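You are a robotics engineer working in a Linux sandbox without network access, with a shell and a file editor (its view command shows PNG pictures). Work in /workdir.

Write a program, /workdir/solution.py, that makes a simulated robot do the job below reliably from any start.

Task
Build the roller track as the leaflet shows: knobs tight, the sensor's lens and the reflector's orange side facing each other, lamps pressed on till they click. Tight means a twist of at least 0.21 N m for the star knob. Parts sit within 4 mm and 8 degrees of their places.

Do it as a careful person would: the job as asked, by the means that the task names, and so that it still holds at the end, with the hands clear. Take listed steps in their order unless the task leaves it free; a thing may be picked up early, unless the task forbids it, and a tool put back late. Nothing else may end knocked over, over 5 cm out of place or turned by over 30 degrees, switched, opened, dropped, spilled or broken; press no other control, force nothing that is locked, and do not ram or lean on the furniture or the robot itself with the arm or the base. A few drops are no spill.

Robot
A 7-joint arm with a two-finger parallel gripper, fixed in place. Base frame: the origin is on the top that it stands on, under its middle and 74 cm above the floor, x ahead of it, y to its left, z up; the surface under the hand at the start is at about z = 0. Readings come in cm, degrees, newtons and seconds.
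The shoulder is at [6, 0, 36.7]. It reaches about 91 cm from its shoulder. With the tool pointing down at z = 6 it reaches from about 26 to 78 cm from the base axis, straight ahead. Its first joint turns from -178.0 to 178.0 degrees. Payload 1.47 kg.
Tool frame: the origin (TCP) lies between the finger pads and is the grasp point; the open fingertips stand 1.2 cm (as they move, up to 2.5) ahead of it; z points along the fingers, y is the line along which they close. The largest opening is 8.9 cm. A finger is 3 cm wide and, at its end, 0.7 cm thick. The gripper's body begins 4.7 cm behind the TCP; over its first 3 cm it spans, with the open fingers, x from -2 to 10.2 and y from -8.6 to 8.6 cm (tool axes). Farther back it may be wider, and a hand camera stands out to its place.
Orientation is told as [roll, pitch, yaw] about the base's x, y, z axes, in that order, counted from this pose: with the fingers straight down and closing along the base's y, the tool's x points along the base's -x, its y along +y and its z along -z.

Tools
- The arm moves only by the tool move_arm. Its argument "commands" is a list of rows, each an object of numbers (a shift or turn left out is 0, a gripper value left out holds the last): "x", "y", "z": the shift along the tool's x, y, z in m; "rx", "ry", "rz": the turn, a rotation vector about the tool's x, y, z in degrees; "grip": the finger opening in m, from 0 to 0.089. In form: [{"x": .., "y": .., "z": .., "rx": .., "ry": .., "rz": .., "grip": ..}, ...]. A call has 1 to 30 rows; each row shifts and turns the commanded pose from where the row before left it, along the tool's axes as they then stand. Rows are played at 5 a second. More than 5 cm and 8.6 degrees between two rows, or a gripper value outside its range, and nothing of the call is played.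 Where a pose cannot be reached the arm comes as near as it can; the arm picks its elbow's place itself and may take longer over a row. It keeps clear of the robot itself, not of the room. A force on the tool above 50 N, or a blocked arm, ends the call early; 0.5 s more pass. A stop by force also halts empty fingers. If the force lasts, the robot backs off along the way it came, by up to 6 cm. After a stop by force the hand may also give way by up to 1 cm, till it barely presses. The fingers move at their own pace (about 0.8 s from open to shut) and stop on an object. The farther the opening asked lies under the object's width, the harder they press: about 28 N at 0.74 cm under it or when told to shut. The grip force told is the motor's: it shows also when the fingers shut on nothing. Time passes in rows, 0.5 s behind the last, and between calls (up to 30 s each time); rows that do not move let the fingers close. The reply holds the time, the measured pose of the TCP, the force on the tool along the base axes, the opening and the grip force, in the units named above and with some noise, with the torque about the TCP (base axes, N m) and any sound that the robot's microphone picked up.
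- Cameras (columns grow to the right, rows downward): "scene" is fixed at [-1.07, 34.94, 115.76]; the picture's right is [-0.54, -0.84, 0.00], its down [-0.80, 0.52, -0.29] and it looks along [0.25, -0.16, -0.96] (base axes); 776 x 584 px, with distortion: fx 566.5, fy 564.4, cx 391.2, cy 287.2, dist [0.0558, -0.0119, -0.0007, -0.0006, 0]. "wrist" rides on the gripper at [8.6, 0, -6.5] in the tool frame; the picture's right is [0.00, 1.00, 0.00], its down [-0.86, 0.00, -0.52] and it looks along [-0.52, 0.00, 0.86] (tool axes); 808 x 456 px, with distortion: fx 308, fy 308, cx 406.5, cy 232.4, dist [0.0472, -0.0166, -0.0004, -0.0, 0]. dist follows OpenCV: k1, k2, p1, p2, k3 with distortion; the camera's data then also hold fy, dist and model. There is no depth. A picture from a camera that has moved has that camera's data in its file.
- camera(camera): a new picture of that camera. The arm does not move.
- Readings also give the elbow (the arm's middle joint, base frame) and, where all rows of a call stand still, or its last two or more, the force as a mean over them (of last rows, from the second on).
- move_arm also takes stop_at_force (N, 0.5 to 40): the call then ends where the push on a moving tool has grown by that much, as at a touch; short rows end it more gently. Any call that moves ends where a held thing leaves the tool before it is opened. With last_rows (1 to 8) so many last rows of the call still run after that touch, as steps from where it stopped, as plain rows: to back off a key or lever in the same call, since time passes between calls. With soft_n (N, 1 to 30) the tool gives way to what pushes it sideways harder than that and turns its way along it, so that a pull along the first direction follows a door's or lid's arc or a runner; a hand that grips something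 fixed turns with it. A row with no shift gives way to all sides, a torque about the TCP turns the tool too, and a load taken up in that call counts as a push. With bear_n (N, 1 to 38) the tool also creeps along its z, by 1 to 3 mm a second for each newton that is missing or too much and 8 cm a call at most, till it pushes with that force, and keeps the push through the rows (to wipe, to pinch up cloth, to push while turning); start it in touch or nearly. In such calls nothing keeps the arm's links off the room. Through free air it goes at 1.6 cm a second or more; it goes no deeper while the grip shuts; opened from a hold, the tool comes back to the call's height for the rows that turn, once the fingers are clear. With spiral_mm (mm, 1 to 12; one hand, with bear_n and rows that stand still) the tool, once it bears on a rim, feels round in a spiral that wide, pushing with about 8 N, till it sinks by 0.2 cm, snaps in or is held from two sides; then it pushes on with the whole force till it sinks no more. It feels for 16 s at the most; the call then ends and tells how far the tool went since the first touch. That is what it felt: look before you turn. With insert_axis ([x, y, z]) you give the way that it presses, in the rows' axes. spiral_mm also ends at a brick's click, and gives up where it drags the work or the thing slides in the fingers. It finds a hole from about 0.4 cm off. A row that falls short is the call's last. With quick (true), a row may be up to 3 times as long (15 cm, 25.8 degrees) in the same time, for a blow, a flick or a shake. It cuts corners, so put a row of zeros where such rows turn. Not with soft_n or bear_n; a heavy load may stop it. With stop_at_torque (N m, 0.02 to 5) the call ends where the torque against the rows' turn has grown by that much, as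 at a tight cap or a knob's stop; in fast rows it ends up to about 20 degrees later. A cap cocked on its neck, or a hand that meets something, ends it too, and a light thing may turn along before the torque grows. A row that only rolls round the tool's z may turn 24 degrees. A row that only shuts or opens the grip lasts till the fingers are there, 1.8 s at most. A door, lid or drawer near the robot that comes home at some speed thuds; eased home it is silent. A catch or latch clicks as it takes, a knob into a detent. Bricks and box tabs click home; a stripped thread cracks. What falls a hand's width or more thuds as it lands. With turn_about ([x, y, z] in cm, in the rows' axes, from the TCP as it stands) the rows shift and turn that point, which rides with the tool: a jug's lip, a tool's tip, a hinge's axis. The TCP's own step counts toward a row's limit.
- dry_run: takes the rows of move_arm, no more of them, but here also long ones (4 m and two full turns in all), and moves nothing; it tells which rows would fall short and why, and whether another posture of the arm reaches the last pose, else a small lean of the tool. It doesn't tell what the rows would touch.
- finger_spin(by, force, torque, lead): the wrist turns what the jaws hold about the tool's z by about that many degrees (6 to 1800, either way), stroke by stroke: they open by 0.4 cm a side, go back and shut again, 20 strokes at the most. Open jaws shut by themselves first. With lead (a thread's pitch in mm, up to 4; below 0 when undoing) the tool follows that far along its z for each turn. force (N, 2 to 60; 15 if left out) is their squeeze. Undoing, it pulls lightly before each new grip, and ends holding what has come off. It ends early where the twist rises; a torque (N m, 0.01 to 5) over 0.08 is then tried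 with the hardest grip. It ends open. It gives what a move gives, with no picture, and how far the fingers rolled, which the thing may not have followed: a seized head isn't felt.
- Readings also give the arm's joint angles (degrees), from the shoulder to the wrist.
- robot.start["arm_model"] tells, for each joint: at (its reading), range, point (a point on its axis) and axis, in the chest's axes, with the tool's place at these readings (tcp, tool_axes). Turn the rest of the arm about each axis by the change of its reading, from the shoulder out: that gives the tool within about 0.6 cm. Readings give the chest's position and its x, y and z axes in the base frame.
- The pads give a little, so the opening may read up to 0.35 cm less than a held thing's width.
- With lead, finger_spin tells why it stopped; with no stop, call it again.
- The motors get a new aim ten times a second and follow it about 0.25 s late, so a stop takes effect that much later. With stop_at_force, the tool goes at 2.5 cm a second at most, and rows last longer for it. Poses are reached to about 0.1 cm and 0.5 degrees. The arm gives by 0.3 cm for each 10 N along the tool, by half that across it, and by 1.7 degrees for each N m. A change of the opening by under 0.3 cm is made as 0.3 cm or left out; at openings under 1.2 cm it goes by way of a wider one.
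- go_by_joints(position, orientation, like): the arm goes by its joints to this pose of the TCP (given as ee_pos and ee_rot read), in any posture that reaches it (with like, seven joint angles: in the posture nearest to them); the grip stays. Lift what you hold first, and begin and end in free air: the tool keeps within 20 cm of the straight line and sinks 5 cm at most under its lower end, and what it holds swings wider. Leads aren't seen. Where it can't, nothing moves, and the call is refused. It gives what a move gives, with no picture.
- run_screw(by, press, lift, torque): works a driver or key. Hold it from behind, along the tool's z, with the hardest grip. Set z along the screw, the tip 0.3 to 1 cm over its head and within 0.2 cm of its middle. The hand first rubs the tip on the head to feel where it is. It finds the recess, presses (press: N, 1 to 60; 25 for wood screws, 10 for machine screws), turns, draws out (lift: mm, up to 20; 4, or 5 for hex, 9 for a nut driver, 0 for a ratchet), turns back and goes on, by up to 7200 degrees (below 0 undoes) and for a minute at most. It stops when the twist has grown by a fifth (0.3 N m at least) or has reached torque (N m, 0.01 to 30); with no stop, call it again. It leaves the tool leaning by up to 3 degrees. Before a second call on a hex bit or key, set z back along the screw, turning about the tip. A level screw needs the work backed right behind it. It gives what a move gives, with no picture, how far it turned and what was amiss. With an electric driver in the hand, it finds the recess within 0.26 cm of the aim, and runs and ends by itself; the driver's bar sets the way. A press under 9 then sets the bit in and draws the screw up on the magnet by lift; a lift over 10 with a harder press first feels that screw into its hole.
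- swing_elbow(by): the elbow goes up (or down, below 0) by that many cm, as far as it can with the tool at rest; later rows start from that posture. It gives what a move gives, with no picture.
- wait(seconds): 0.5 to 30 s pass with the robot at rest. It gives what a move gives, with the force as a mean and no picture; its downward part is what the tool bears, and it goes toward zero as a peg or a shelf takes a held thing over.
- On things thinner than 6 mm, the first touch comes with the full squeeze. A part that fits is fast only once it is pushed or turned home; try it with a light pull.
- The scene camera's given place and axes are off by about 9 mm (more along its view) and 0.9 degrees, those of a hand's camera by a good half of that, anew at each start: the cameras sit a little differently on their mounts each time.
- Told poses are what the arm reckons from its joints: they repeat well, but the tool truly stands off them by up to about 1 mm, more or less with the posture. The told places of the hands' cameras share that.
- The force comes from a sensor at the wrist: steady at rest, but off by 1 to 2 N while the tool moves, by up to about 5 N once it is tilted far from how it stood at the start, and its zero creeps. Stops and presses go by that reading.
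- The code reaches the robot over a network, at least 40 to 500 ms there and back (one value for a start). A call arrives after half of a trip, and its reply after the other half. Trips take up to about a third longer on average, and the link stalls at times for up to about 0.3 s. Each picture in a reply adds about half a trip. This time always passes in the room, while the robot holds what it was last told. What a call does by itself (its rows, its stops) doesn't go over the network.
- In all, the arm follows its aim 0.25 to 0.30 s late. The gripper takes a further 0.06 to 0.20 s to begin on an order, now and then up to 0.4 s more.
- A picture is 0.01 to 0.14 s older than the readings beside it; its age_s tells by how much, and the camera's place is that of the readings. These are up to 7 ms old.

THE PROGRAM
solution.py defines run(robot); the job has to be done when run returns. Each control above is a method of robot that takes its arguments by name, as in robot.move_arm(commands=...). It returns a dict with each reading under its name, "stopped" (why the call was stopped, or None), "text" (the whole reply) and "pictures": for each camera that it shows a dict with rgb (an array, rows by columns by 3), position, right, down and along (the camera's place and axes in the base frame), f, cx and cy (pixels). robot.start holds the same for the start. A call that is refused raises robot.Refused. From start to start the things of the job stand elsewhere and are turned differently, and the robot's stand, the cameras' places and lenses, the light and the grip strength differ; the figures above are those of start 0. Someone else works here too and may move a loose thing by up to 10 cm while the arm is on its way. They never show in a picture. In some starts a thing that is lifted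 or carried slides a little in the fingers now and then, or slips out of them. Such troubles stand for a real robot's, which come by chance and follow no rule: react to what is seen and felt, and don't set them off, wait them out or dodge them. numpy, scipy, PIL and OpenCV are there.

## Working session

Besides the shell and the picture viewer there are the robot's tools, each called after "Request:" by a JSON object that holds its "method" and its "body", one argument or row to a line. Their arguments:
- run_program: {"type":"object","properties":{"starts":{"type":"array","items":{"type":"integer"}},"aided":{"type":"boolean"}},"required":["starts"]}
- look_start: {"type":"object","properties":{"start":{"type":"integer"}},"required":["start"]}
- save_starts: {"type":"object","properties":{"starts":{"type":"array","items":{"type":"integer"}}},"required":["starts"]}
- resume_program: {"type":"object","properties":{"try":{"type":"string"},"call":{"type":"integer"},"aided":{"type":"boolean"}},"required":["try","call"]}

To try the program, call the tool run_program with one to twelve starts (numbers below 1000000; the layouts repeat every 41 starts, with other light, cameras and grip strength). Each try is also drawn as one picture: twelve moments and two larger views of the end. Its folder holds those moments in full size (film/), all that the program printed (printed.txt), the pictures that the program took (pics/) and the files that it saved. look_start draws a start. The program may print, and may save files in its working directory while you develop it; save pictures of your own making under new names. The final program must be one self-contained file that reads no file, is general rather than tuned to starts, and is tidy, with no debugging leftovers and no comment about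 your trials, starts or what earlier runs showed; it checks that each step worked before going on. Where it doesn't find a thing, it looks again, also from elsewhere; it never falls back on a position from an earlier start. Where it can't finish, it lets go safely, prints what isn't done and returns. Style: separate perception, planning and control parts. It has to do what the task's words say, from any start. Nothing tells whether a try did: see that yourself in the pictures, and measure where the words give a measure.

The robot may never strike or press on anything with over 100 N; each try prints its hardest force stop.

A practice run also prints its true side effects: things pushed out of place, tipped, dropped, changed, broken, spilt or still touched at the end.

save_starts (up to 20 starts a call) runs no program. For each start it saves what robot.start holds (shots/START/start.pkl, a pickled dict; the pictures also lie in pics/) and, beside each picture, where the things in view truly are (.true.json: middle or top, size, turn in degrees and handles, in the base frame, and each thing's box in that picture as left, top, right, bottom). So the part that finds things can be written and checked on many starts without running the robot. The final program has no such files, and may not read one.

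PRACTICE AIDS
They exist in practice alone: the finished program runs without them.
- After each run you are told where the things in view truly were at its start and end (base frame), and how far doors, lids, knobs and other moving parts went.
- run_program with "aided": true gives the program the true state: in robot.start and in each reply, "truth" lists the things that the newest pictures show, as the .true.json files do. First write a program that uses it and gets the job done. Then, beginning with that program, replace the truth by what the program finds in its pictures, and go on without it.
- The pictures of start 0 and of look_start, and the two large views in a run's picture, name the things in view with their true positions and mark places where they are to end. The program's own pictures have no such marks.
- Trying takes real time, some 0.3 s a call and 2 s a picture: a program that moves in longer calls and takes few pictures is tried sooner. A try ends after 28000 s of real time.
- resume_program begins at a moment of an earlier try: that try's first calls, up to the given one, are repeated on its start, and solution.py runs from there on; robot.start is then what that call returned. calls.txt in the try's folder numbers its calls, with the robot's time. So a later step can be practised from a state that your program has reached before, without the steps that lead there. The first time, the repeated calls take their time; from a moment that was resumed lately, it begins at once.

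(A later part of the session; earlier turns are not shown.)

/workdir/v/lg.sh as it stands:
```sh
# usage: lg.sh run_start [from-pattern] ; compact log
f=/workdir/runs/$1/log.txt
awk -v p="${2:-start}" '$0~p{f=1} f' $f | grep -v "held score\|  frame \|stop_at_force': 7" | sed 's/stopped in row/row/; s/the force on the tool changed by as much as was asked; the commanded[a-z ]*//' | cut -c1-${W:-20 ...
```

```bash
cd /workdir && cat src/i_grips.py
```

```text
# ======================================================================================
# Planning: grips, and the stations where parts are taken and left
# ======================================================================================

Grip = collections.namedtuple('Grip', 'tool point width cost')
Station = collections.namedtuple('Station', 'cost place tool opening empty loaded empty_joints loaded_joints')
Move = collections.namedtuple('Move', 'part grip pick drop step')
Prod = collections.namedtuple('Prod', 'tool cost run_up longest on_top')
Shove = collections.namedtuple('Shove', 'part pick place on_top')

HOVER = 9.0
LEAST_GAP, AMPLE_GAP = 0.05, 0.45
# The end stop is pinched by its faces, by its long edges, or aslant over one long edge.
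BY_FACES, BY_EDGES, ASLANT = 0.4, 7.0, 1.7
SLIGHT_TILTS, ALL_TILTS = (0, -12, 12, -25, 25, -40, 40), range(-180, 180, 10)
# Where on the pads the pinched point may lie (the tool's x and z), and the cost of that.
PAD_SPOTS = [(0, 1.0, 0), (0, 1.75, 0.3), (-0.8, 1.4, 0.5), (0.8, 1.4, 0.5), (-0.8, 1.75, 1.5), (0.8, 1.75, 1.5),
             (-1.2, 2.15, 3.5), (1.2, 2.15, 3.5)]
PALM_CORNERS = np.array([(x, y, z) for y in (-1, 1) for x, y, z in
                         ((10.9, 1.4 * y, -6.3), (10.9, 1.4 * y, -10), (2.8, 5.2 * y, -4.7), (-2, 5.2 * y, -4.7))])


def pinches(kind):
    """Where a part can be pinched: point, closing line, way of the fingers, width and cost."""
    if kind in (STEEL_ROLLER, BRAKE_ROLLER):
        return [((0, 0, at), X, Y, 2.5, 0) for at in (0, -2, 2, -4, 4, -5.5, 5.5, -6.5, 6.5)]
    if kind is END_STOP:
        return ([((0, at, height), X, -Z, BY_FACES, cost) for at in (0, -2.5, 2.5) for height, cost in ((0.5, 0), (2.2, 1))]
                + [((-0.03, at, 0), Z, X, BY_EDGES, 4) for at in (0, -3, 3, -5.5, 5.5)]
                + [((0, at, 2.4), spin(1, 38) @ X, spin(1, 38) @ -Z, ASLANT, 3) for at in (0, -2.5, 2.5)])
    if kind is RAIL:
        return ([((2.1, at, height), X, -Z, 0.3, cost) for at in (0, -3, 3, -5.5, 5.5, -8, 8, -11, 11)
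                 for height, cost in ((1.4, 0), (1.8, 1.5))] + [((-0.3, at, 0.15), Z, X, 0.3, 4) for at in (0, -5.5, 5.5)])
    if kind is KNOB:
        return [((0, 0, 3.25), X, -Z, 3.0, 0), ((0, 0, 1.1), X, -Z, 1.62, 1.5), ((0, 0, 1.93), Z, X, 3.87, 4)]
    if kind in (SENSOR, REFLECTOR):
        return [(((kind.middle @ line) * line + 6.5 * Z), line, -Z, kind.size @ line, cost)
                for line, cost in ((Y, 0), (X, 0.5))] + [((0, 0, 3.2), line, -Z, 0.96, 3) for line in (X, Y)]
    return [((0, 0, 2.2), X, -Z, 3.7, 0)]


@functools.lru_cache(maxsize=None)
def grips(kind):
    """All ways to hold a kind of part. A rail is best held off its middle, where the camera sees a hole."""
    found = []
    for (point, line, way, width, cost), side, tilt, (x, z, spot_cost) in itertools.product(
            pinches(kind), (1, -1), SLIGHT_TILTS if kind.bar else ALL_TILTS, PAD_SPOTS):
        if kind.round and not kind.bar and (tilt if line is Z else side < 0):
            continue
        axes = np.c_[np.cross(side * line, way), side * line, way] @ spin(1, tilt)
        tool = pose(point - axes @ (x, 0, z), axes)
        hand = np.r_[finger_skin(round(width + 0.15, 1), 0.5), PALM_SKIN]
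        if kind.shape.distance(apply(tool, hand), 0.5).min() > 0:
            lever = (kind.middle - point) @ axes[:, 0] + (5.5 if kind is RAIL else 0)
            found.append(Grip(tool, np.array(point, float), width, cost + spot_cost + (lever / 2.8) ** 2 * bool(kind.bar)))
    return found


def when_lifted(grip):
    """The grip on a part that has been lifted: a plate that was pinched aslant has then turned flat against the pads."""
    if grip.width != ASLANT:
        return grip
    hub, line = pose(grip.point), grip.tool[:3, 1]
    turn = pose(rotation=aligning(line, np.sign(line[0]) * X))
    return grip._replace(tool=hub @ turn @ inverse(hub) @ grip.tool, width=BY_FACES)


@functools.lru_cache(maxsize=None)
def hand_corners(width):
    """A few points of the hand, opened to go about a width, for a first quick test of the room."""
    opening = round(max(width + 0.75, 1.4), 1)
    return np.r_[finger_shapes(opening)[:6].skin(1.7)[0], PALM_CORNERS]


@functools.lru_cache(maxsize=None)
def upper_hand(width):
    """Points of the knuckles and the palm, which the arm keeps well off its own pedestal."""
    return np.r_[finger_shapes(round(width + 1.8, 1))[6:].skin(1.2)[0], PALM_SKIN]


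def track_before(kind):
    """What will have been fitted by the time that the last part of a kind is due."""
    last = max(i for i, step in enumerate(STEPS) if step.kind is kind)
    return union([step.kind.shape.at(step.place) for step in STEPS[:last]])


def suits(grip, part, step):
    """Whether a grip serves: only a lying plate is pinched aslant; turning and pressing need the tool on the part's axis."""
    if step is None or step.fixing == 'laid':
        return grip.width != ASLANT or abs(part.pose[2, 2]) < 0.7
    return np.hypot(*grip.tool[:2, 3]) < 0.05 and (step.fixing == 'clicked' or grip.tool[2, 3] > 4.8)


def ways_out(kind, place, room):
    """Ways to lift a part clear, as lists of motions: straight up, else first a little up and aside."""
    points = apply(place, kind.points)
    slack = min(room.gaps(points).min(), 0) - 0.12
    up = [pose(height * Z) for height in np.arange(0.3, HOVER, 0.5)]
    if room.swept(up, points).min() > slack:
        return [[np.eye(4), pose(HOVER * Z)]]
    hub, extent, chance = pose(apply(place, kind.middle)), kind.size.max(), np.random.default_rng(0)
    sidesteps = np.c_[chance.normal(0, 1, (4000, 2)) * chance.choice((1.5, 4, 0.4 * extent), (4000, 1)),
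                      chance.choice((0, 0, 8, 30), 4000) * chance.normal(0, 1, 4000), chance.choice((0.4, 1, 1.7, 2.4), 4000)]
    sidesteps = sidesteps[np.argsort(length(sidesteps * (1, 1, extent / 110, 1)))]
    found = []
    for batch in np.split(sidesteps, 40):
        ends = np.array([hub @ flat_pose(*sidestep) @ inverse(hub) for sidestep in batch])
        for height in (0, 2, 4, 1, 3, 5, 7):
            ends = ends[room.swept(pose(height * Z) @ ends, points, 0.5) > 0.3] if len(ends) else ends
        for end in ends:
            way = [np.eye(4), pose(end[2, 3] * Z), end, shifted(end, HOVER * Z)]
            poses = [step @ inverse(hub) for step in along([motion @ hub for motion in way], 0.4)]
            new = all(apart(end @ hub, other[2] @ hub)[0] > 1.5 for other in found)
            if new and room.swept(poses, points, 0.5).min() > slack:
                found.append(way)
        if len(found) >= 5:
            break
    return found[:5]


def fingertips(axes):
    """Points of the shut fingers' ends, turned to some axes, and the middle of the lowest ones' underside."""
    tips = finger_skin(0.0, 0.5) @ axes.T
    lowest = tips[:, 2].min()
    return tips[tips[:, 2] < lowest + 2.5], np.r_[tips[tips[:, 2] < lowest + 0.6, :2].mean(0), lowest]


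def prods_from_behind(part, way):
    """Ways to hold the shut fingers just behind a part that is to be pushed in a direction."""
    solid = part.solid()
    foot, top = solid.bounds[0][:, 2].min(), solid.bounds[1][:, 2].max()
    reach = ((part.middle() - apply(part.pose, part.kind.points)) @ way).max()
    backs = np.arange(reach + 4, max(reach - 4, 0), -0.2)
    for yaw, tilt, roll in itertools.product(range(0, 360, 45), (0, -20, 20, -40, 40), (0, -20, 20)):
        axes = pointing(heading(way) + yaw, tilt, roll)
        tips, end = fingertips(axes)
        for raised, aside in itertools.product((0, 1), (0,) if yaw % 90 else (0, -0.7, 0.7, -1.4, 1.4)):
            origin = np.r_[part.middle()[:2], min(top - 0.9, foot + 2.4) if raised else foot + 0.4]
            origin += aside * np.cross(Z, way) - end
            gaps = solid.distance(origin - backs[:, None, None] * way + tips, 0.7).min(1)
            start, contact = backs[np.argmax(gaps < 0.5)] + 0.2, backs[np.argmax(gaps < -0.12)]
            if gaps.min() < -0.12 and start - contact < 2.5:
                cost = 2 * raised + abs(aside) + (0.5, 4, 0, 4)[yaw // 45 % 4] + (tilt / 22) ** 2 + (roll / 20) ** 2
                yield Prod(pose(origin - start * way, axes), cost, start - contact, np.inf, False)


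def prods_from_above(part, way):
    """Ways to set the shut fingertips on a lying part, to drag it along or to roll it by a short stroke."""
    kind, solid, heights = part.kind, part.solid(), np.arange(14, 0, -0.1)
    rolls = kind.round and abs(part.pose[:3, 2] @ way) < 0.7
    spots = (0, -5, 5) if kind.bar else () if abs(part.pose[2, 2]) > 0.5 else (0,) if kind.round else (2.2, 0)
    yaws, tilts, backs = ((0, 180), (0,), (1.1, 0.3)) if rolls else ((0, 90, 180, 270), (0, -15, 15), (0,))
    for yaw, tilt, roll, at, back in itertools.product(yaws, tilts, (0, -10, 10, -20, 20, -30, 30), spots, backs):
        axes = pointing(heading(way) + yaw, tilt, roll)
        tips, end = fingertips(axes)
        origin = (part.middle() + at * part.pose[:3, kind.size.argmax()] - back * way - end) * (1, 1, 0)
        gaps = solid.distance(origin + heights[:, None, None] * Z + tips, 0.7).min(1)
        cost = 1.5 + abs(at - spots[0]) / 4 + yaw % 180 / 90 + (tilt / 20) ** 2 + (roll / 20) ** 2 + rolls * (1.1 - back)
        yield Prod(pose(origin + heights[np.argmax(gaps < 0.5)] * Z, axes), cost, 0.5 + 3 * rolls,
                   2 * (back + 1.1) if rolls else np.inf, True)


class Site:
    """One end of a move: the poses that the part may have there, and the room about them.

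    A pose of the hand at which more attempts have failed than patience allows is not tried again.
    """

    def __init__(self, kind, places, costs, obstacles, failures, ways=None, lean=62, patience=np.inf):
        self.kind, self.room, self.failures, self.lean, self.patience = kind, Room(obstacles), failures, lean, patience
        self.places = (np.array(places)[:, None] @ kind.alike).reshape(-1, 4, 4)
        self.costs = np.repeat(costs, len(kind.alike))
        self.ways = [[np.eye(4), pose(HOVER * Z)]] if ways is None else ways

    def prospects(self, grip):
        """A lower bound on the cost of each pose with a grip; endless where the hand would meet the bench."""
        tools = self.places @ grip.tool
        lean, roll = np.degrees([np.arccos(np.clip(-tools[:, 2, 2], -1, 1)), np.arcsin(np.clip(tools[:, 2, 1], -1, 1))])
        tips = [(x, y * (grip.width / 2 + 0.65), hand_tip(grip.width)) for x in (-1.55, 1.55) for y in (-1, 1)]
        above = [(tools[:, 2, :3] @ np.transpose(points)).min(1) + tools[:, 2, 3] for points in (tips, PALM_CORNERS)]
        costs = self.costs + (lean / 22) ** 2 + (roll / 20) ** 2 + 0.5 * (1 - (tools[:, :2, 0] * unit(tools[:, :2, 3])).sum(1))
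        return np.where((lean < self.lean) & (above[0] > 0.1) & (above[1] > 0.8), costs + self.shunned(tools), np.inf)

    def shunned(self, tools):
        """The added cost of poses like those at which something has failed; the fingers may have changed sides."""
        count = 0.0
        for failure in self.failures:
            agree = (tools[..., :3, :3] * failure[:3, :3]).sum(-2)
            count += ramp(length(tools[..., :3, 3] - failure[:3, 3]), 4.5, 1.0) * (np.abs(agree).min(-1) > 0.96)
        return np.where(count > self.patience, np.inf, 5 * count)

    def best_station(self, grip, bound=np.inf, near=None):
        prospects, best = self.prospects(grip), None
        order = np.argsort(prospects)[:70]
        order = order[prospects[order] + 1.0 < bound]
        if len(order):
            order = order[self.room.swept(self.places[order] @ grip.tool, hand_corners(grip.width), 0.5) > LEAST_GAP]
        for i in order:
            if not prospects[i] + 1.0 < bound:
                break
            station = self.station(self.places[i], grip, prospects[i], bound, near)
            if station:
                best, bound = station, station.cost
        return best

    def any_station(self):
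        """Some place and way to take the part here, or None."""
        options = sorted(grips(self.kind), key=lambda grip: grip.cost + self.prospects(grip).min()) if self.ways else []
        return next(filter(None, map(self.best_station, options)), None)

    def station(self, place, grip, cost, bound=np.inf, near=None):
        tool = place @ grip.tool
        if self.room.hand_gap([tool], grip.width) < LEAST_GAP:
            return None
        cost += 8 * ramp(PEDESTAL.distance(apply(tool, upper_hand(grip.width)), 3.0).min(), 2.2, -0.5)
        options = [(joints, effort / 3) for joints, effort in easy_postures(tool, near) if cost + effort / 3 < bound]
        if not options:
            return None
        gap, opening, empty = self.empty_way(place, tool, grip.width)
        ways = ([motion @ tool for motion in way] for way in self.ways if gap > LEAST_GAP)
        loaded = next((way for way in ways if self.room.hand_gap(along(way), grip.width) > LEAST_GAP), None)
        cost += (max(AMPLE_GAP - gap, 0) / 0.17) ** 2
        for joints, effort in options:
            if loaded and cost + effort < bound:
                passed = [slide(joints, way[1:]) for way in (empty, loaded)]
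                if all(postures_ is not None and self.room.limb_gaps(postures_).min() > 1 for postures_ in passed):
                    return Station(cost + effort, place, tool, opening, empty, loaded, passed[0][-1], passed[1][-1])
        return None

    def empty_way(self, place, tool, width):
        """The roomiest way for the open hand away from a part: its least gap, the opening and the poses."""
        room, back = Room(self.room.obstacles + self.kind.shape.at(place)), -tool[:3, 2]
        ways = [[back * HOVER]] if back[2] > 0.999 else [[back * HOVER], [Z * HOVER], [back * 3.5, back * 3.5 + Z * 7]]
        best = (-np.inf, None, None)
        for opening in sorted({max(width + spare, 1.4) for spare in (1.8, 1.2, 0.75)}, reverse=True) if width else [0.0]:
            there = min(room.hand_gap([tool], opening), AMPLE_GAP)
            for way in ways:
                if there > max(best[0], LEAST_GAP) + 0.02:
                    path = [tool] + [shifted(tool, by) for by in way]
                    if room.hand_gap(path[-1:], opening) < 0.95:
                        path.append(shifted(path[-1], 5 * Z))
                    gap = min(room.hand_gap(along(path), opening), AMPLE_GAP)
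                    best = (gap, opening, path) if gap > best[0] else best
        return best


class Planner:
    """Chooses the next move toward a step: the fitting itself, a regrip on the bench, or making room."""

    def __init__(self, scene):
        self.scene = scene
        self.failures = []

    def source(self, part, *without, extra=None):
        obstacles = self.scene.obstacles(part, *without)
        obstacles = obstacles if extra is None else obstacles + extra
        ways = ways_out(part.kind, part.pose, Room(obstacles))
        return Site(part.kind, [part.pose], [0.0], obstacles, self.failures, ways, patience=2)

    def destination(self, part, step, *without):
        return Site(step.kind, [self.scene.frame @ step.place], [0.0], self.scene.obstacles(part, *without), self.failures,
                    lean=step.lean)

    def racking(self, part):
        """A site for the end stop: upright in its slot, or flat on a wall of the rack, where a finger gets under its edge."""
        rack, obstacles = self.scene.rack, self.scene.obstacles(part)
        ledges = [rack @ pose((x, y, RACK_TOP + 0.2), spin(2, 90) @ spin(1, 90)) for x in (-9, -4, 1, 6) for y in (-8.55, 8.55)]
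        places, costs = np.array(rack_places(END_STOP, rack) + ledges), [0.0]
        for ledge in ledges:
            site = Site(END_STOP, [ledge], [0.0], obstacles, self.failures, patience=2)
            stations = filter(None, (site.best_station(grip) for grip in grips(END_STOP) if grip.width == ASLANT))
            costs.append(min((station.cost for station in itertools.islice(stations, 3)), default=np.inf))
        free = (Room(obstacles).swept(places, END_STOP.points) > -0.1) & (length(places[:, :3, 3] - part.middle()) > 1.5)
        return Site(END_STOP, places, np.where(free, costs, np.inf), obstacles, self.failures)

    def can_be_righted(self, kind, place, obstacles):
        """Whether the hand can easily lean over the top end of a part that lies on its side, and take it."""
        site = Site(kind, [place], [0.0], obstacles, self.failures)
        tool = pose(apply(place, kind.middle) + 1.5 * Z, pointing(heading(-place[:3, 2]), 45))
        leaning = (grip for grip in grips(kind) if 35 < angle_between(grip.tool[:3, 2], -Z) < 55 and grip.cost < 2)
        return (site.room.swept([tool], PALM_SKIN, 3.0)[0] > 2.5 and posture(tool)[1] < 5
                and any(site.best_station(grip, 11) for grip in leaning))

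    def parking(self, part, rests):
        """A site on the bare bench, in easy reach and well away from other things."""
        kind, frame = part.kind, self.scene.frame
        if kind is END_STOP:
            return self.racking(part)
        obstacles, plot = self.scene.obstacles(part), Plot(frame, *BENCH)
        cells = plot.cells[::2, ::2]
        taken = (obstacles + TRACK.at(frame)).distance(apply(frame, cells[:, :, None] + np.outer((0.5, 7.0), Z)), 0.8) < 0.7
        free = np.minimum(ndimage.distance_transform_edt(~taken.any(2)), 2 * (BENCH - np.abs(cells[..., :2])).min(2) - 3)
        turns = np.array([turned(2, yaw) @ rest for rest in rests
                          for yaw in range(0, 360, 360 if kind.round and abs(rest[2, 2]) > 0.9 else 30)])
        places = np.repeat(turns[None], cells[::3, ::3, 0].size, 0)
        places[..., :3, 3] += cells[::3, ::3].reshape(-1, 1, 3)
        places = places.reshape(-1, 4, 4)
        points = places[:, None, :3, 3] + kind.points[::len(kind.points) // 24] @ np.swapaxes(places[:, :3, :3], 1, 2)
        free = ndimage.map_coordinates(free, np.moveaxis(points[..., :2] + BENCH, -1, 0), order=1).min(1)
        places = frame @ places
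        costs = ((length(places[:, :2, 3]) - 48) / 11) ** 2 + length(places[:, :3, 3] - part.middle()) / 25
        costs = np.where(free > 2.5, costs + (np.maximum(9 - free, 0) / 2.5) ** 2, np.inf)
        best = np.argsort(costs)[:600]
        if not kind.bar and abs(rests[0][2, 2]) < 0.1:
            best = itertools.islice((i for i in best if self.can_be_righted(kind, places[i], obstacles)), 40)
        best = list(itertools.islice(best, 10 if len(turns) == 1 else 70))
        return Site(kind, places[best], costs[best] - costs[best].min(initial=99), obstacles, self.failures)

    def transfer(self, part, source, target, step=None):
        """The cheapest move of a part between two sites, or None."""
        options = [(grip, source.prospects(grip).min()) for grip in grips(part.kind) if source.ways and suits(grip, part, step)]
        options = [(grip, here, target.prospects(when_lifted(grip)).min()) for grip, here in options if here < np.inf]
        best, bound = None, np.inf
        for grip, here, there in sorted(options, key=lambda option: option[0].cost + option[1] + option[2]):
            if not grip.cost + here + there + 2.0 < bound:
                break
            pick = source.best_station(grip, bound - grip.cost - there)
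            drop = pick and target.best_station(when_lifted(grip), bound - grip.cost - pick.cost)
            if drop:
                best, bound = Move(part, grip, pick, drop, step), grip.cost + pick.cost + drop.cost
        if best and abs(best.pick.loaded_joints[4] - best.drop.loaded_joints[4]) > 100:
            alike = source.best_station(best.grip, best.pick.cost + 3, best.drop.loaded_joints)
            best = best._replace(pick=alike or best.pick)
        return best

    def put_aside(self, part, source=None):
        """A move of a part to the bare bench: upright if it can be, else on its side, else as it is.

        A rail that lies on its wall is stood on its edge, from where it tips upright.
        """
        source, rests = source or self.source(part), part.kind.rests
        choices = [rests[:1]] if part.kind.bar else [rests[:1], rests[1:-1], rests[-1:]]
        if part.kind is RAIL:
            choices.append([RAIL.resting(spin(1, 45))])
        return next(filter(None, (self.transfer(part, source, self.parking(part, choice)) for choice in choices)), None)

    def next_move(self, step):
        scene, goal = self.scene, apply(self.scene.frame, step.place[:3, 3])
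        parts = sorted(scene.loose(step.kind), key=lambda part: length(part.middle() - goal) - 10 * part.score
                       - 100 * (not step.kind.bar and part.pose[2, 2] > 0.9))
        sources = {}
        for part in parts:
            sources[part] = self.source(part)
            move = self.transfer(part, sources[part], self.destination(part, step), step)
            if move:
                return move
        moves = itertools.chain((self.put_aside(part, sources[part]) for part in parts),
                                (self.make_room(part) for part in parts))
        return next(filter(None, moves), None)

    def make_room(self, part):
        """A move toward a part that cannot be picked: a neighbour is taken away, or the part is pushed."""
        points = apply(part.pose, part.kind.points)
        gaps = {other: other.solid().distance(points, 12.0).min() for other in self.scene.loose()
                if other is not part and other.kind is not END_STOP}
        near = sorted((other for other in gaps if gaps[other] < 11), key=gaps.get)
        hemmed = near and self.source(part, *near).any_station()
        decisive = (other for other in near if hemmed and self.source(part, other).any_station())
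        untouched = (other for other in near if not other.handled)
        moves = itertools.chain(map(self.put_aside, decisive), map(self.shove, [part]), map(self.put_aside, untouched))
        return next(filter(None, moves), None)

    def shove(self, part):
        """A push with the shut fingers to where a part can be picked, else to where it has most room; or None."""
        kind, obstacles = part.kind, self.scene.obstacles(part)
        room, points = Room(obstacles), apply(part.pose, kind.points)
        lengthwise = heading(part.pose[:3, kind.size.argmax()])
        options = []
        for turn in (0, -8, 8, 90, 172, 180, 188, 270) if kind.bar else range(0, 360, 30):
            way = spin(2, lengthwise + turn) @ X
            free = room.free_run(points, way, 10)
            prods = [*prods_from_behind(part, way), *prods_from_above(part, way)] if free >= 1.5 else []
            prods = sorted((prod for prod in prods if room.hand_gap([prod.tool], 0.0) > LEAST_GAP), key=lambda prod: prod.cost)
            for far in {min(far, free) for far in (3, 6, 10)}:
                pushes = filter(None, (self.push(part, obstacles, way, far, prod) for prod in prods))
                move = min(itertools.islice(pushes, 4), key=lambda push: push.pick.cost, default=None)
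                if move:
                    spare = obstacles.distance(apply(move.place, kind.points[::5]) + 4 * Z, 6.0).mean()
                    remote = max(abs(length(move.place[:2, 3]) - 48) - 15, 0)
                    options.append((move.pick.cost / 4 + far / 10 + remote / 4 - spare, move))
        moves = [move for _, move in sorted(options, key=lambda option: option[0])]
        return next((move for move in moves[:10] if self.source(Part(kind, move.place, 0), part).any_station()),
                    moves[0] if moves else None)

    def push(self, part, obstacles, way, far, prod):
        """The shove that moves a part so far with the fingers held in a given way, if the hand can make it."""
        end = pose(min(far + prod.run_up, prod.longest) * way)
        back = shifted(end, 0.8 * (Z if prod.on_top else -way))
        site = Site(part.kind, [part.pose], [0.0], obstacles, self.failures, [[np.eye(4), end, back, shifted(back, HOVER * Z)]])
        grip = Grip(inverse(part.pose) @ prod.tool, None, 0.0, prod.cost)
        station = site.station(part.pose, grip, prod.cost + site.shunned(prod.tool))
        return station and Shove(part, station, shifted(part.pose, far * way), prod.on_top)

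    def in_the_way(self, part):
        """Whether the growing track would cover a loose part or shut it in."""
        track, points = track_before(part.kind).at(self.scene.frame), apply(part.pose, part.kind.points)
        local = np.abs(apply(inverse(self.scene.frame), points)[:, :2])
        if (local < (9.0, 20.5)).all(1).mean() > 0.2 or TRACK.at(self.scene.frame).distance(points).min() < 0.3:
            return True
        return (local < (19.0, 26.0)).all(1).any() and not self.source(part, *self.scene.loose(), extra=track).any_station()

    def clearing_move(self, step):
        """A move that frees the frame of a loose part, if one is needed and can be made; at best it does the step."""
        for part in self.scene.loose():
            if not part.clear and self.in_the_way(part):
                source = self.source(part)
                fitting = part.kind is step.kind and self.transfer(part, source, self.destination(part, step), step)
                move = fitting or self.put_aside(part, source) or self.make_room(part)
                if move:
                    return move
            part.clear = True
        return None

    def regrip(self, part, step):
        """A move that takes a part where it sits in the track, square on its stud or post, to fix it there."""
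        goal = self.scene.frame @ step.place
        part.pose = shifted(goal, (part.middle() - apply(goal, part.kind.middle)) * Z)
        site = Site(part.kind, [part.pose], [0.0], self.scene.obstacles(part), self.failures, [[np.eye(4)] * 2], step.lean)
        return self.transfer(part, site, site, step)

    def set_down(self, part, grip):
        """A move that puts a held part on the bare bench, or None. The grip may be a little off the known ones."""
        known = min(grips(part.kind), key=lambda other: np.dot(apart(other.tool, grip.tool), (1, 0.1)))
        sites = (self.parking(part, [rest]) for rest in part.kind.rests)
        drop = next(filter(None, (site.best_station(grip) or site.best_station(known) for site in sites)), None)
        return drop and Move(part, grip, None, drop, None)
```

View /workdir/runs/043_start73/film.png

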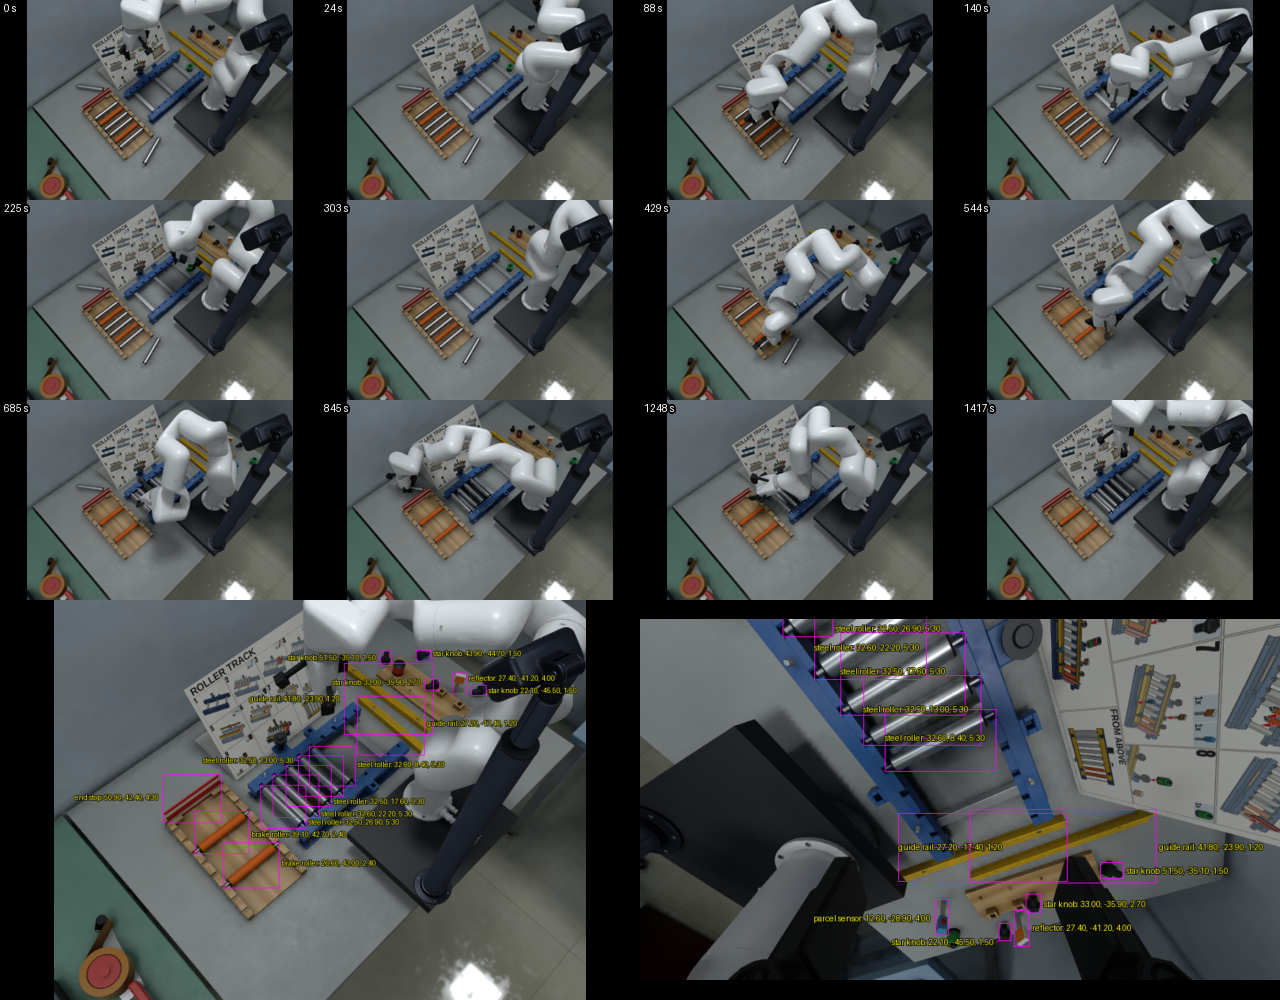

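```bash
cd /workdir && W=240 bash v/lg.sh 043_start75 "ADVANCE end stop" | head -80; echo; W=240 bash v/lg.sh 043_start71 "ADVANCE end stop" | head -90; cat probes/stopdrop2.py
```

```text
   578 #256  ADVANCE end stop
   578 #256   MOVE end stop at [21.8 37.   4.3] -> end stop lean 0,0 cost 0.0,0.1,0.6 op 2.2,2.2 ways 2
   587 #260    refit approach end stop score 0.94 moved [0.06 0.41] err [-0.06  0.01  0.01]
   594 #262    grasped w 0.4
   601 #264    FAULT injected end stop [24.37 25.01 18.83]
   603 #265        move_arm {} [24.29 25.09 18.69] w 2.41 F [0.2, -0.4, -0.1] None ['heard: thud'] [] 
   606 #267  SETBACK the end stop slipped out of the fingers  []
   608 #268   look_again ['end stop'] [24.3  25.08  1.99]
   628 #280    search 5 views cpu 5.55 [('end stop', [23.3, 24.7, 2.4], -0.59, 0.61)]  []
   628 #280  ADVANCE end stop
   628 #280   MOVE end stop at [23.3 24.7  2.4] -> [ 2. 48.  3.] lean 36,0 cost 11.4,6.2,15.3 op 8.8,8.8 ways 2
   642 #284    refit approach end stop score 0.6 moved [0.13 0.77] err [-0.07  0.14  0.15]
   655 #289  SETBACK the fingers did not close on the end stop  [('end stop', array([23.2, 24.8,  2.4]))]
   660 #290   look_again ['end stop'] [23.2  24.78  2.44]
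   682 #304    search 5 views cpu 3.03 [('end stop', [22.3, 24.3, 1.8], 0.39, 0.61)]  []
   682 #304  ADVANCE end stop
   682 #304   MOVE end stop at [22.3 24.3  1.8] -> [ 2. 48.  3.] lean 23,0 cost 11.4,3.5,15.3 op 8.2,8.8 ways 2
   694 #308    refit approach end stop score 0.61 moved [0.11 0.21] err [0.1  0.04 0.08]
   707 #313  SETBACK the fingers did not close on the end stop  [('end stop', array([22.4, 24.4,  1.8]))]
   712 #314   look_again ['end stop'] [22.37 24.37  1.77]
   735 #328    search 5 views cpu 2.69 [('end stop', [21.7, 24.8, 0.2], -0.0, 0.64)]  []
   735 #328  ADVANCE end stop
   735 #328   MOVE end stop at [21.7 24.8  0.2] -> [12. 47.  3.] lean 0,0 cost 11.4,2.4,14.9 op 7.8,8.8 ways 2
   746 #332    refit approach end stop score 0.54 moved [0.04 0.08] err [0.1  0.01 0.01]
   758 #336    grasped w 7.0
   778 #346    lowered, above 0.16
   784 #349    refit as_left end stop score 0.55 moved [0.07 0.33] err [0.1  0.07 0.03]
   784 #349  ADVANCE end stop
   784 #349   MOVE end stop at [12.1 46.7  3. ] -> end stop lean 52,0 cost 3.3,13.7,0.6 op 2.5,2.2 ways 2
   791 #353    refit approach end stop score 0.83 moved [0.15 1.53] err [ 0.01 -0.06  0.05]
   798 #355    grasped w 1.06
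   827 #369    lowered, above 1.39
   831 #370        move_arm {'bear_n': 10, 'spiral_mm': 4} [ -0.39 -18.59  10.79] w 0.4 F [-0.2, 0.0, 0.9] row 2: it sank and bears again, or is held from two sides; the commanded pose i [] [] n: [-0.01, -0.0, 36.68] chest axes: [[1.0, 0.0,
   837 #373    refit as_left end stop score 0.77 moved [0.16 0.12] err [-0.7   0.04 -0.1 ]
   837 #373   look_again [] [ -0.   -18.68   6.5 ]
   866 #390  ADVANCE far guide rail
   866 #390   MOVE guide rail at [ 10.7 -25.3   1.2] -> far guide rail lean 0,0 cost 0.3,0.3,1.0 op 2.1,2.1 ways 2
   872 #393    refit approach guide rail score 0.92 moved [0.06 0.17] err [ 0.08 -0.08 -0.01]
   879 #395    grasped w 0.26
   886 #397    FAULT injected guide rail [ 21.05 -37.87  27.1 ]
   887 #398        move_arm {} [ 20.97 -37.76  26.98] w 2.28 F [0.4, -0.3, -0.1] None ['heard: thud'] [] 
   891 #400  SETBACK the guide rail slipped out of the fingers  []
   892 #401   look_again ['guide rail'] [ 20.96 -37.76   1.99]
   911 #413    search 5 views cpu 12.51 [('guide rail', [16.0, -42.9, 2.9], 0.0, 0.71)]  []
   911 #413  ADVANCE far guide rail
   911 #413   MOVE guide rail at [  3.  -32.    1.2] -> far guide rail lean 0,0 cost 0.3,0.4,1.0 op 2.1,2.1 ways 2
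   929 #416    refit approach guide rail score 0.91 moved [0.04 0.11] err [ 0.09 -0.08 -0.  ]
   929 #416    refit strays star knob score 0.0 moved [0.07 0.08] 
   929 #416  SETBACK the star knob is not where it was  [('star knob', array([ 13.4, -45.8,   2.7]))]
   929 #416   look_again ['star knob'] [ 13.36 -45.83   2.68]
   948 #428    search 5 views cpu 0.85 [('star knob', [15.1, -48.3, 1.8], -0.16, 0.72)]  []
   948 #428  ADVANCE far guide rail
   948 #428   MOVE guide rail at [  3.  -32.    1.2] -> far guide rail lean 0,0 cost 0.3,0.4,1.0 op 2.1,2.1 ways 2
   956 #432    refit approach guide rail score 0.87 moved [0.01 0.11] err [ 0.1  -0.07  0.  ]
   963 #434    grasped w 0.26
   987 #444    lowered, above 0.06
   993 #447    refit as_left guide rail score 0.93 moved [0.11 0.24] err [ 0.08 -0.06 -0.01]
   993 #447  ADVANCE near guide rail
   993 #447   MOVE guide rail at [ 16.  -42.9   2.9] -> [ 12. -28.   2.] lean 0,45 cost 4.3,0.3,9.3 op 2.1,2.1 ways 2
  1000 #451    refit approach guide rail score 0.95 moved [0.04 0.44] err [ 0.11  0.   -0.08]
  1008 #453    grasped w 0.26
  1026 #463    lowered, above -0.1
  1032 #466    refit as_left guide rail score 0.14 moved [0.05 1.23] err [0.02 1.79 0.88]
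  1032 #466  SETBACK the guide rail does not sit as it should  [('guide rail', array([ 12. , -27. ,   2.1]))]
  1032 #466   look_again ['guide rail'] [ 12.   -26.95   2.07]
  1061 #483    search 5 views cpu 2.34 [('guide rail', [12.1, -28.7, 1.2], 1.0, 0.92)]  []
  1061 #483  ADVANCE near guide rail
  1061 #483   MOVE guide rail at [ 12.1 -28.7   1.2] -> near guide rail lean 0,0 cost 0.3,1.3,1.3 op 2.1,2.1 ways 2
  1073 #487    refit approach guide rail score 0.97 moved [0.04 0.42] err [ 0.11 -0.01 -0.01]
  1080 #489    grasped w 0.26
  1108 #501    lowered, above 0.33
  1114 #504    refit as_left guide rail score 0.18 moved [0.19 0.53] err [-0.53 -0.05 -0.62]
  1114 #504  SETBACK the guide rail does not sit as it should  [('guide rail', array([-9.6,  1.5,  7.4]))]
  1114 #504   look_again ['guide rail'] [-9.6   1.54  7.38]
  1133 #516    search 4 views cpu 0.91 [('guide rail', [-9.1, 1.6, 8.2], 0.97, 0.73)]  []
  1133 #516  ADVANCE near guide rail
  1133 #516   MOVE guide rail at [-9.1  1.6  8.2] -> near guide rail lean 13,0 cost 0.3,1.4,1.3 op 2.1,2.1 ways 2
  1145 #522    refit approach guide rail score 0.42 moved [0.07 0.52] err [-0.05  0.03  0.21]
  1152 #524    grasped w 0.33
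  1170 #533    lowered, above 1.01

   708 #348  ADVANCE end stop
   708 #348   MOVE end stop at [20.8 35.5  4.3] -> end stop lean 0,0 cost 0.0,0.1,0.5 op 2.2,2.2 ways 2
   717 #353    refit approach end stop score 0.97 moved [0.04 0.33] err [-0.04 -0.01 -0.  ]
   723 #355    grasped w 0.41
   729 #357    FAULT injected end stop [21.95 31.74 17.12]
   730 #358        move_arm {} [21.92 31.76 17.08] w 2.41 F [0.8, 0.0, 0.4] None ['heard: thud'] [] 
   733 #360  SETBACK the end stop slipped out of the fingers  []
   734 #361   look_again ['end stop'] [21.92 31.75  2.  ]
   749 #373    search 5 views cpu 4.33 [('end stop', [27.2, 32.1, 0.2], 0.0, 0.71)]  []
   749 #373  ADVANCE end stop
   749 #373   MOVE end stop at [27.2 32.1  0.2] -> [ 9. 28.  3.] lean 0,0 cost 4.3,0.2,13.7 op 8.2,8.8 ways 2
   763 #377    refit approach end stop score 0.6 moved [0.05 0.43] err [ 0.01 -0.05  0.03]
   771 #380        move_arm {'stop_at_force': 6} [27.28 32.13  1.69] w 7.58 F [0.9, -0.1, 1.7] row 6: [] [] 
   773 #381    grasped w 6.99
   790 #391    lowered, above 0.25
   796 #394    refit as_left end stop score 0.62 moved [0.07 0.32] err [-0.   -0.09 -0.  ]
   796 #394  ADVANCE end stop
   796 #394   MOVE end stop at [ 9.4 28.1  3. ] -> end stop lean 56,25 cost 6.8,14.3,1.4 op 2.5,2.2 ways 2
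   803 #398    refit approach end stop score 0.82 moved [0.18 1.62] err [-0.13  0.03  0.02]
   804 #399  SETBACK the fingers did not get to the end stop  [('end stop', array([ 9.3, 28.2,  3. ]))]
   806 #400   look_again ['end stop'] [ 9.28 28.17  3.03]
   824 #413    search 5 views cpu 0.86 [('end stop', [9.4, 28.1, 3.0], 0.0, 0.78)]  []
   824 #413  ADVANCE end stop
   824 #413   MOVE end stop at [ 9.4 28.1  3. ] -> end stop lean 56,25 cost 6.8,19.3,1.4 op 2.5,2.2 ways 2
   837 #420    refit approach end stop score 0.83 moved [0.12 1.35] err [-0.08  0.01  0.03]
   838 #421  SETBACK the fingers did not get to the end stop  [('end stop', array([ 9.3, 28.1,  3. ]))]
   839 #422   look_again ['end stop'] [ 9.34 28.15  3.03]
   862 #440    search 5 views cpu 1.03 [('end stop', [9.4, 28.1, 3.0], 0.0, 0.79)]  []
   862 #440  ADVANCE end stop
   862 #440   MOVE end stop at [ 9.4 28.1  3. ] -> end stop lean 56,25 cost 6.8,24.3,1.4 op 2.5,2.2 ways 2
   875 #447    refit approach end stop score 0.81 moved [0.13 1.34] err [-0.05  0.04  0.03]
   876 #448  SETBACK the fingers did not get to the end stop  [('end stop', array([ 9.4, 28.2,  3. ]))]
   877 #449   look_again ['end stop'] [ 9.37 28.18  3.03]
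   901 #467    search 5 views cpu 0.85 [('end stop', [9.4, 28.0, 3.0], 0.0, 0.78)]  []
   901 #467  ADVANCE end stop
   901 #467   MOVE end stop at [ 9.4 28.   3. ] -> [ 4. 29.  3.] lean 0,0 cost 4.0,0.2,13.7 op 8.8,8.8 ways 2
   911 #471    refit approach end stop score 0.64 moved [0.05 0.59] err [-0.04 -0.1   0.04]
   920 #475    grasped w 6.96
   935 #484    lowered, above 0.04
   941 #487    refit as_left end stop score 0.57 moved [0.07 0.65] err [ 0.03 -0.01  0.04]
   941 #487  SURVEY
   971 #514    search 12 views cpu 3.24 [('guide rail', [4.1, -32.0, 1.2], 0.99, 0.68), ('guide rail', [1.4, -26.6, 1.2], 1.0, 0.6), ('end stop', [4.4, 28.5, 3.0], -0.0, 0.82), ('green lamp', [1.0, -51.6, 2.0], 1.0, 0.78), ('sensor', [-5.7,
   971 #514    search 12 views cpu 0.42 []  []
   971 #514  ADVANCE end stop
   971 #514   MOVE end stop at [ 4.4 28.5  3. ] -> end stop lean 56,25 cost 6.8,14.3,1.4 op 2.5,2.2 ways 2
   993 #521    refit approach end stop score 0.85 moved [0.14 1.29] err [0.05 0.1  0.03]
   999 #523    grasped w 0.96
  1018 #535    lowered, above 2.53
  1023 #536        move_arm {'bear_n': 10, 'spiral_mm': 4} [  1.73 -18.46  12.22] w 0.41 F [0.5, 0.1, 0.4] row 2: it sank and bears again, or is held from two sides; the commanded pose i [] [] n: [-0.01, 0.01, 36.71] chest axes: [[1.0, 0.0,
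  1028 #539    refit as_left end stop score 0.52 moved [0.17 0.77] err [-0.96 -0.08 -0.1 ]
  1028 #539   look_again [] [ -0.13 -18.64   6.5 ]
  1039 #548    DISPLACED ['end stop']
  1039 #548    search 4 views cpu 4.03 [] MISSING ['end stop']
  1039 #548    search 4 views cpu 9.04 [('end stop', [0.7, -18.6, 6.6], 0.92, 0.86)]  []
  1039 #548  ADVANCE end stop
  1039 #548   MOVE end stop at [  0.7 -18.6   6.6] -> end stop lean 22,0 cost 0.0,2.8,0.5 op 2.2,2.2 ways 2
  1061 #552    refit approach end stop score 0.74 moved [0.09 0.4 ] err [-0.06  0.01  0.01]
  1067 #554    grasped w 0.41
  1092 #566    lowered, above -0.04
  1098 #569    refit as_left end stop score 0.99 moved [0.09 0.17] err [-0.07 -0.13  0.  ]
  1098 #569   look_again [] [  0.06 -18.59   6.5 ]
  1113 #580  ADVANCE far guide rail
  1113 #580   MOVE guide rail at [  1.4 -26.6   1.2] -> far guide rail lean 4,0 cost 0.3,0.5,1.1 op 2.1,2.1 ways 2
  1118 #583    refit approach guide rail score 0.64 moved [0.04 0.55] err [ 0.01 -0.02  0.05]
  1124 #585    grasped w 0.33
  1130 #587    FAULT injected guide rail [  6.89 -25.05  12.19]
  1134 #590  SETBACK the guide rail slipped out of the fingers  []
  1135 #591   look_again ['guide rail'] [  6.87 -25.05   2.  ]
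  1150 #603    search 4 views cpu 2.5 [('guide rail', [1.4, -27.3, 1.2], 1.0, 0.94)]  []
  1150 #603  ADVANCE far guide rail
  1150 #603   MOVE guide rail at [  1.4 -27.3   1.2] -> far guide rail lean 0,0 cost 1.1,0.4,1.3 op 2.1,2.1 ways 2
  1159 #606    refit approach guide rail score 0.94 moved [0.04 0.15] err [-0.08 -0.06 -0.01]
  1165 #608    grasped w 0.3
  1184 #618    lowered, above -0.02
  1189 #621    refit as_left guide rail score 0.97 moved [0.01 0.14] err [-0.02 -0.05 -0.02]
  1189 #621  ADVANCE near guide rail
  1189 #621   MOVE guide rail at [  4.1 -32.    1.2] -> near guide rail lean 6,0 cost 0.3,1.3,2.2 op 2.1,2.1 ways 2
  1200 #628    refit approach guide rail score 0.62 moved [0.05 0.92] err [ 0.02 -0.05  0.03]
  1206 #630    grasped w 0.33
  1228 #640    lowered, above -0.01
  1234 #643    refit as_left guide rail score 0.91 moved [0.06 0.21] err [ 0.02 -0.08 -0.02]
  1234 #643  CAP
  1239 #645  END frame [32.47  8.96 -0.  ] -0.02

_START=int(os.getcwd().rsplit('start',1)[1]) if 'start' in os.getcwd() else -1
# (kind, which carry of that kind into the track, share of the way)
_F=[(END_STOP,0,{71:0.06,73:0.12,75:0.2,78:0.03}.get(_START,0.1)),(RAIL,{71:0,73:1,75:0,78:1}.get(_START,0),{71:0.0,73:0.1,75:0.2,78:0.05}.get(_START,0.1))]
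_CAP=1500
_C=collections.Counter();_dl=Worker.deliver
def _deliver(s,move):
    kind=move.part.kind
    for f in list(_F):
        if move.step and f[0] is kind and _C[kind]==f[1]:
            _F.remove(f);room=Room(s.scene.obstacles(s.held));load=apply(inverse(s.grip.tool),kind.points[::3])
            way=room.route(s.arm.joints,move.drop.loaded_joints,s.arm.opening,load)
            if way:
                line=np.concatenate([np.linspace(a,b,30) for a,b in zip([s.arm.joints]+way,way)]);d=np.r_[0,np.cumsum(length(np.diff(limbs(line)[2],axis=0)))]
                with contextlib.suppress(Setback): s.travel(line[np.searchsorted(d,f[2]*d[-1])])
            log('  FAULT injected',kind.name,loc(s.arm.tool[:3,3]))
            s.arm.grip(s.grip.width+2);s.arm.robot.wait(seconds=1);s.arm.grip(0);s.check_hold()
    _C[kind]+=bool(move.step)
    return _dl(s,move)
Worker.deliver=_deliver
_adv=Job.advance
def _advance(s,st):
    if _L.t>_CAP or STEPS.index(st)>10: log('CAP');s.surveys=99;return
    return _adv(s,st)
Job.advance=_advance
```

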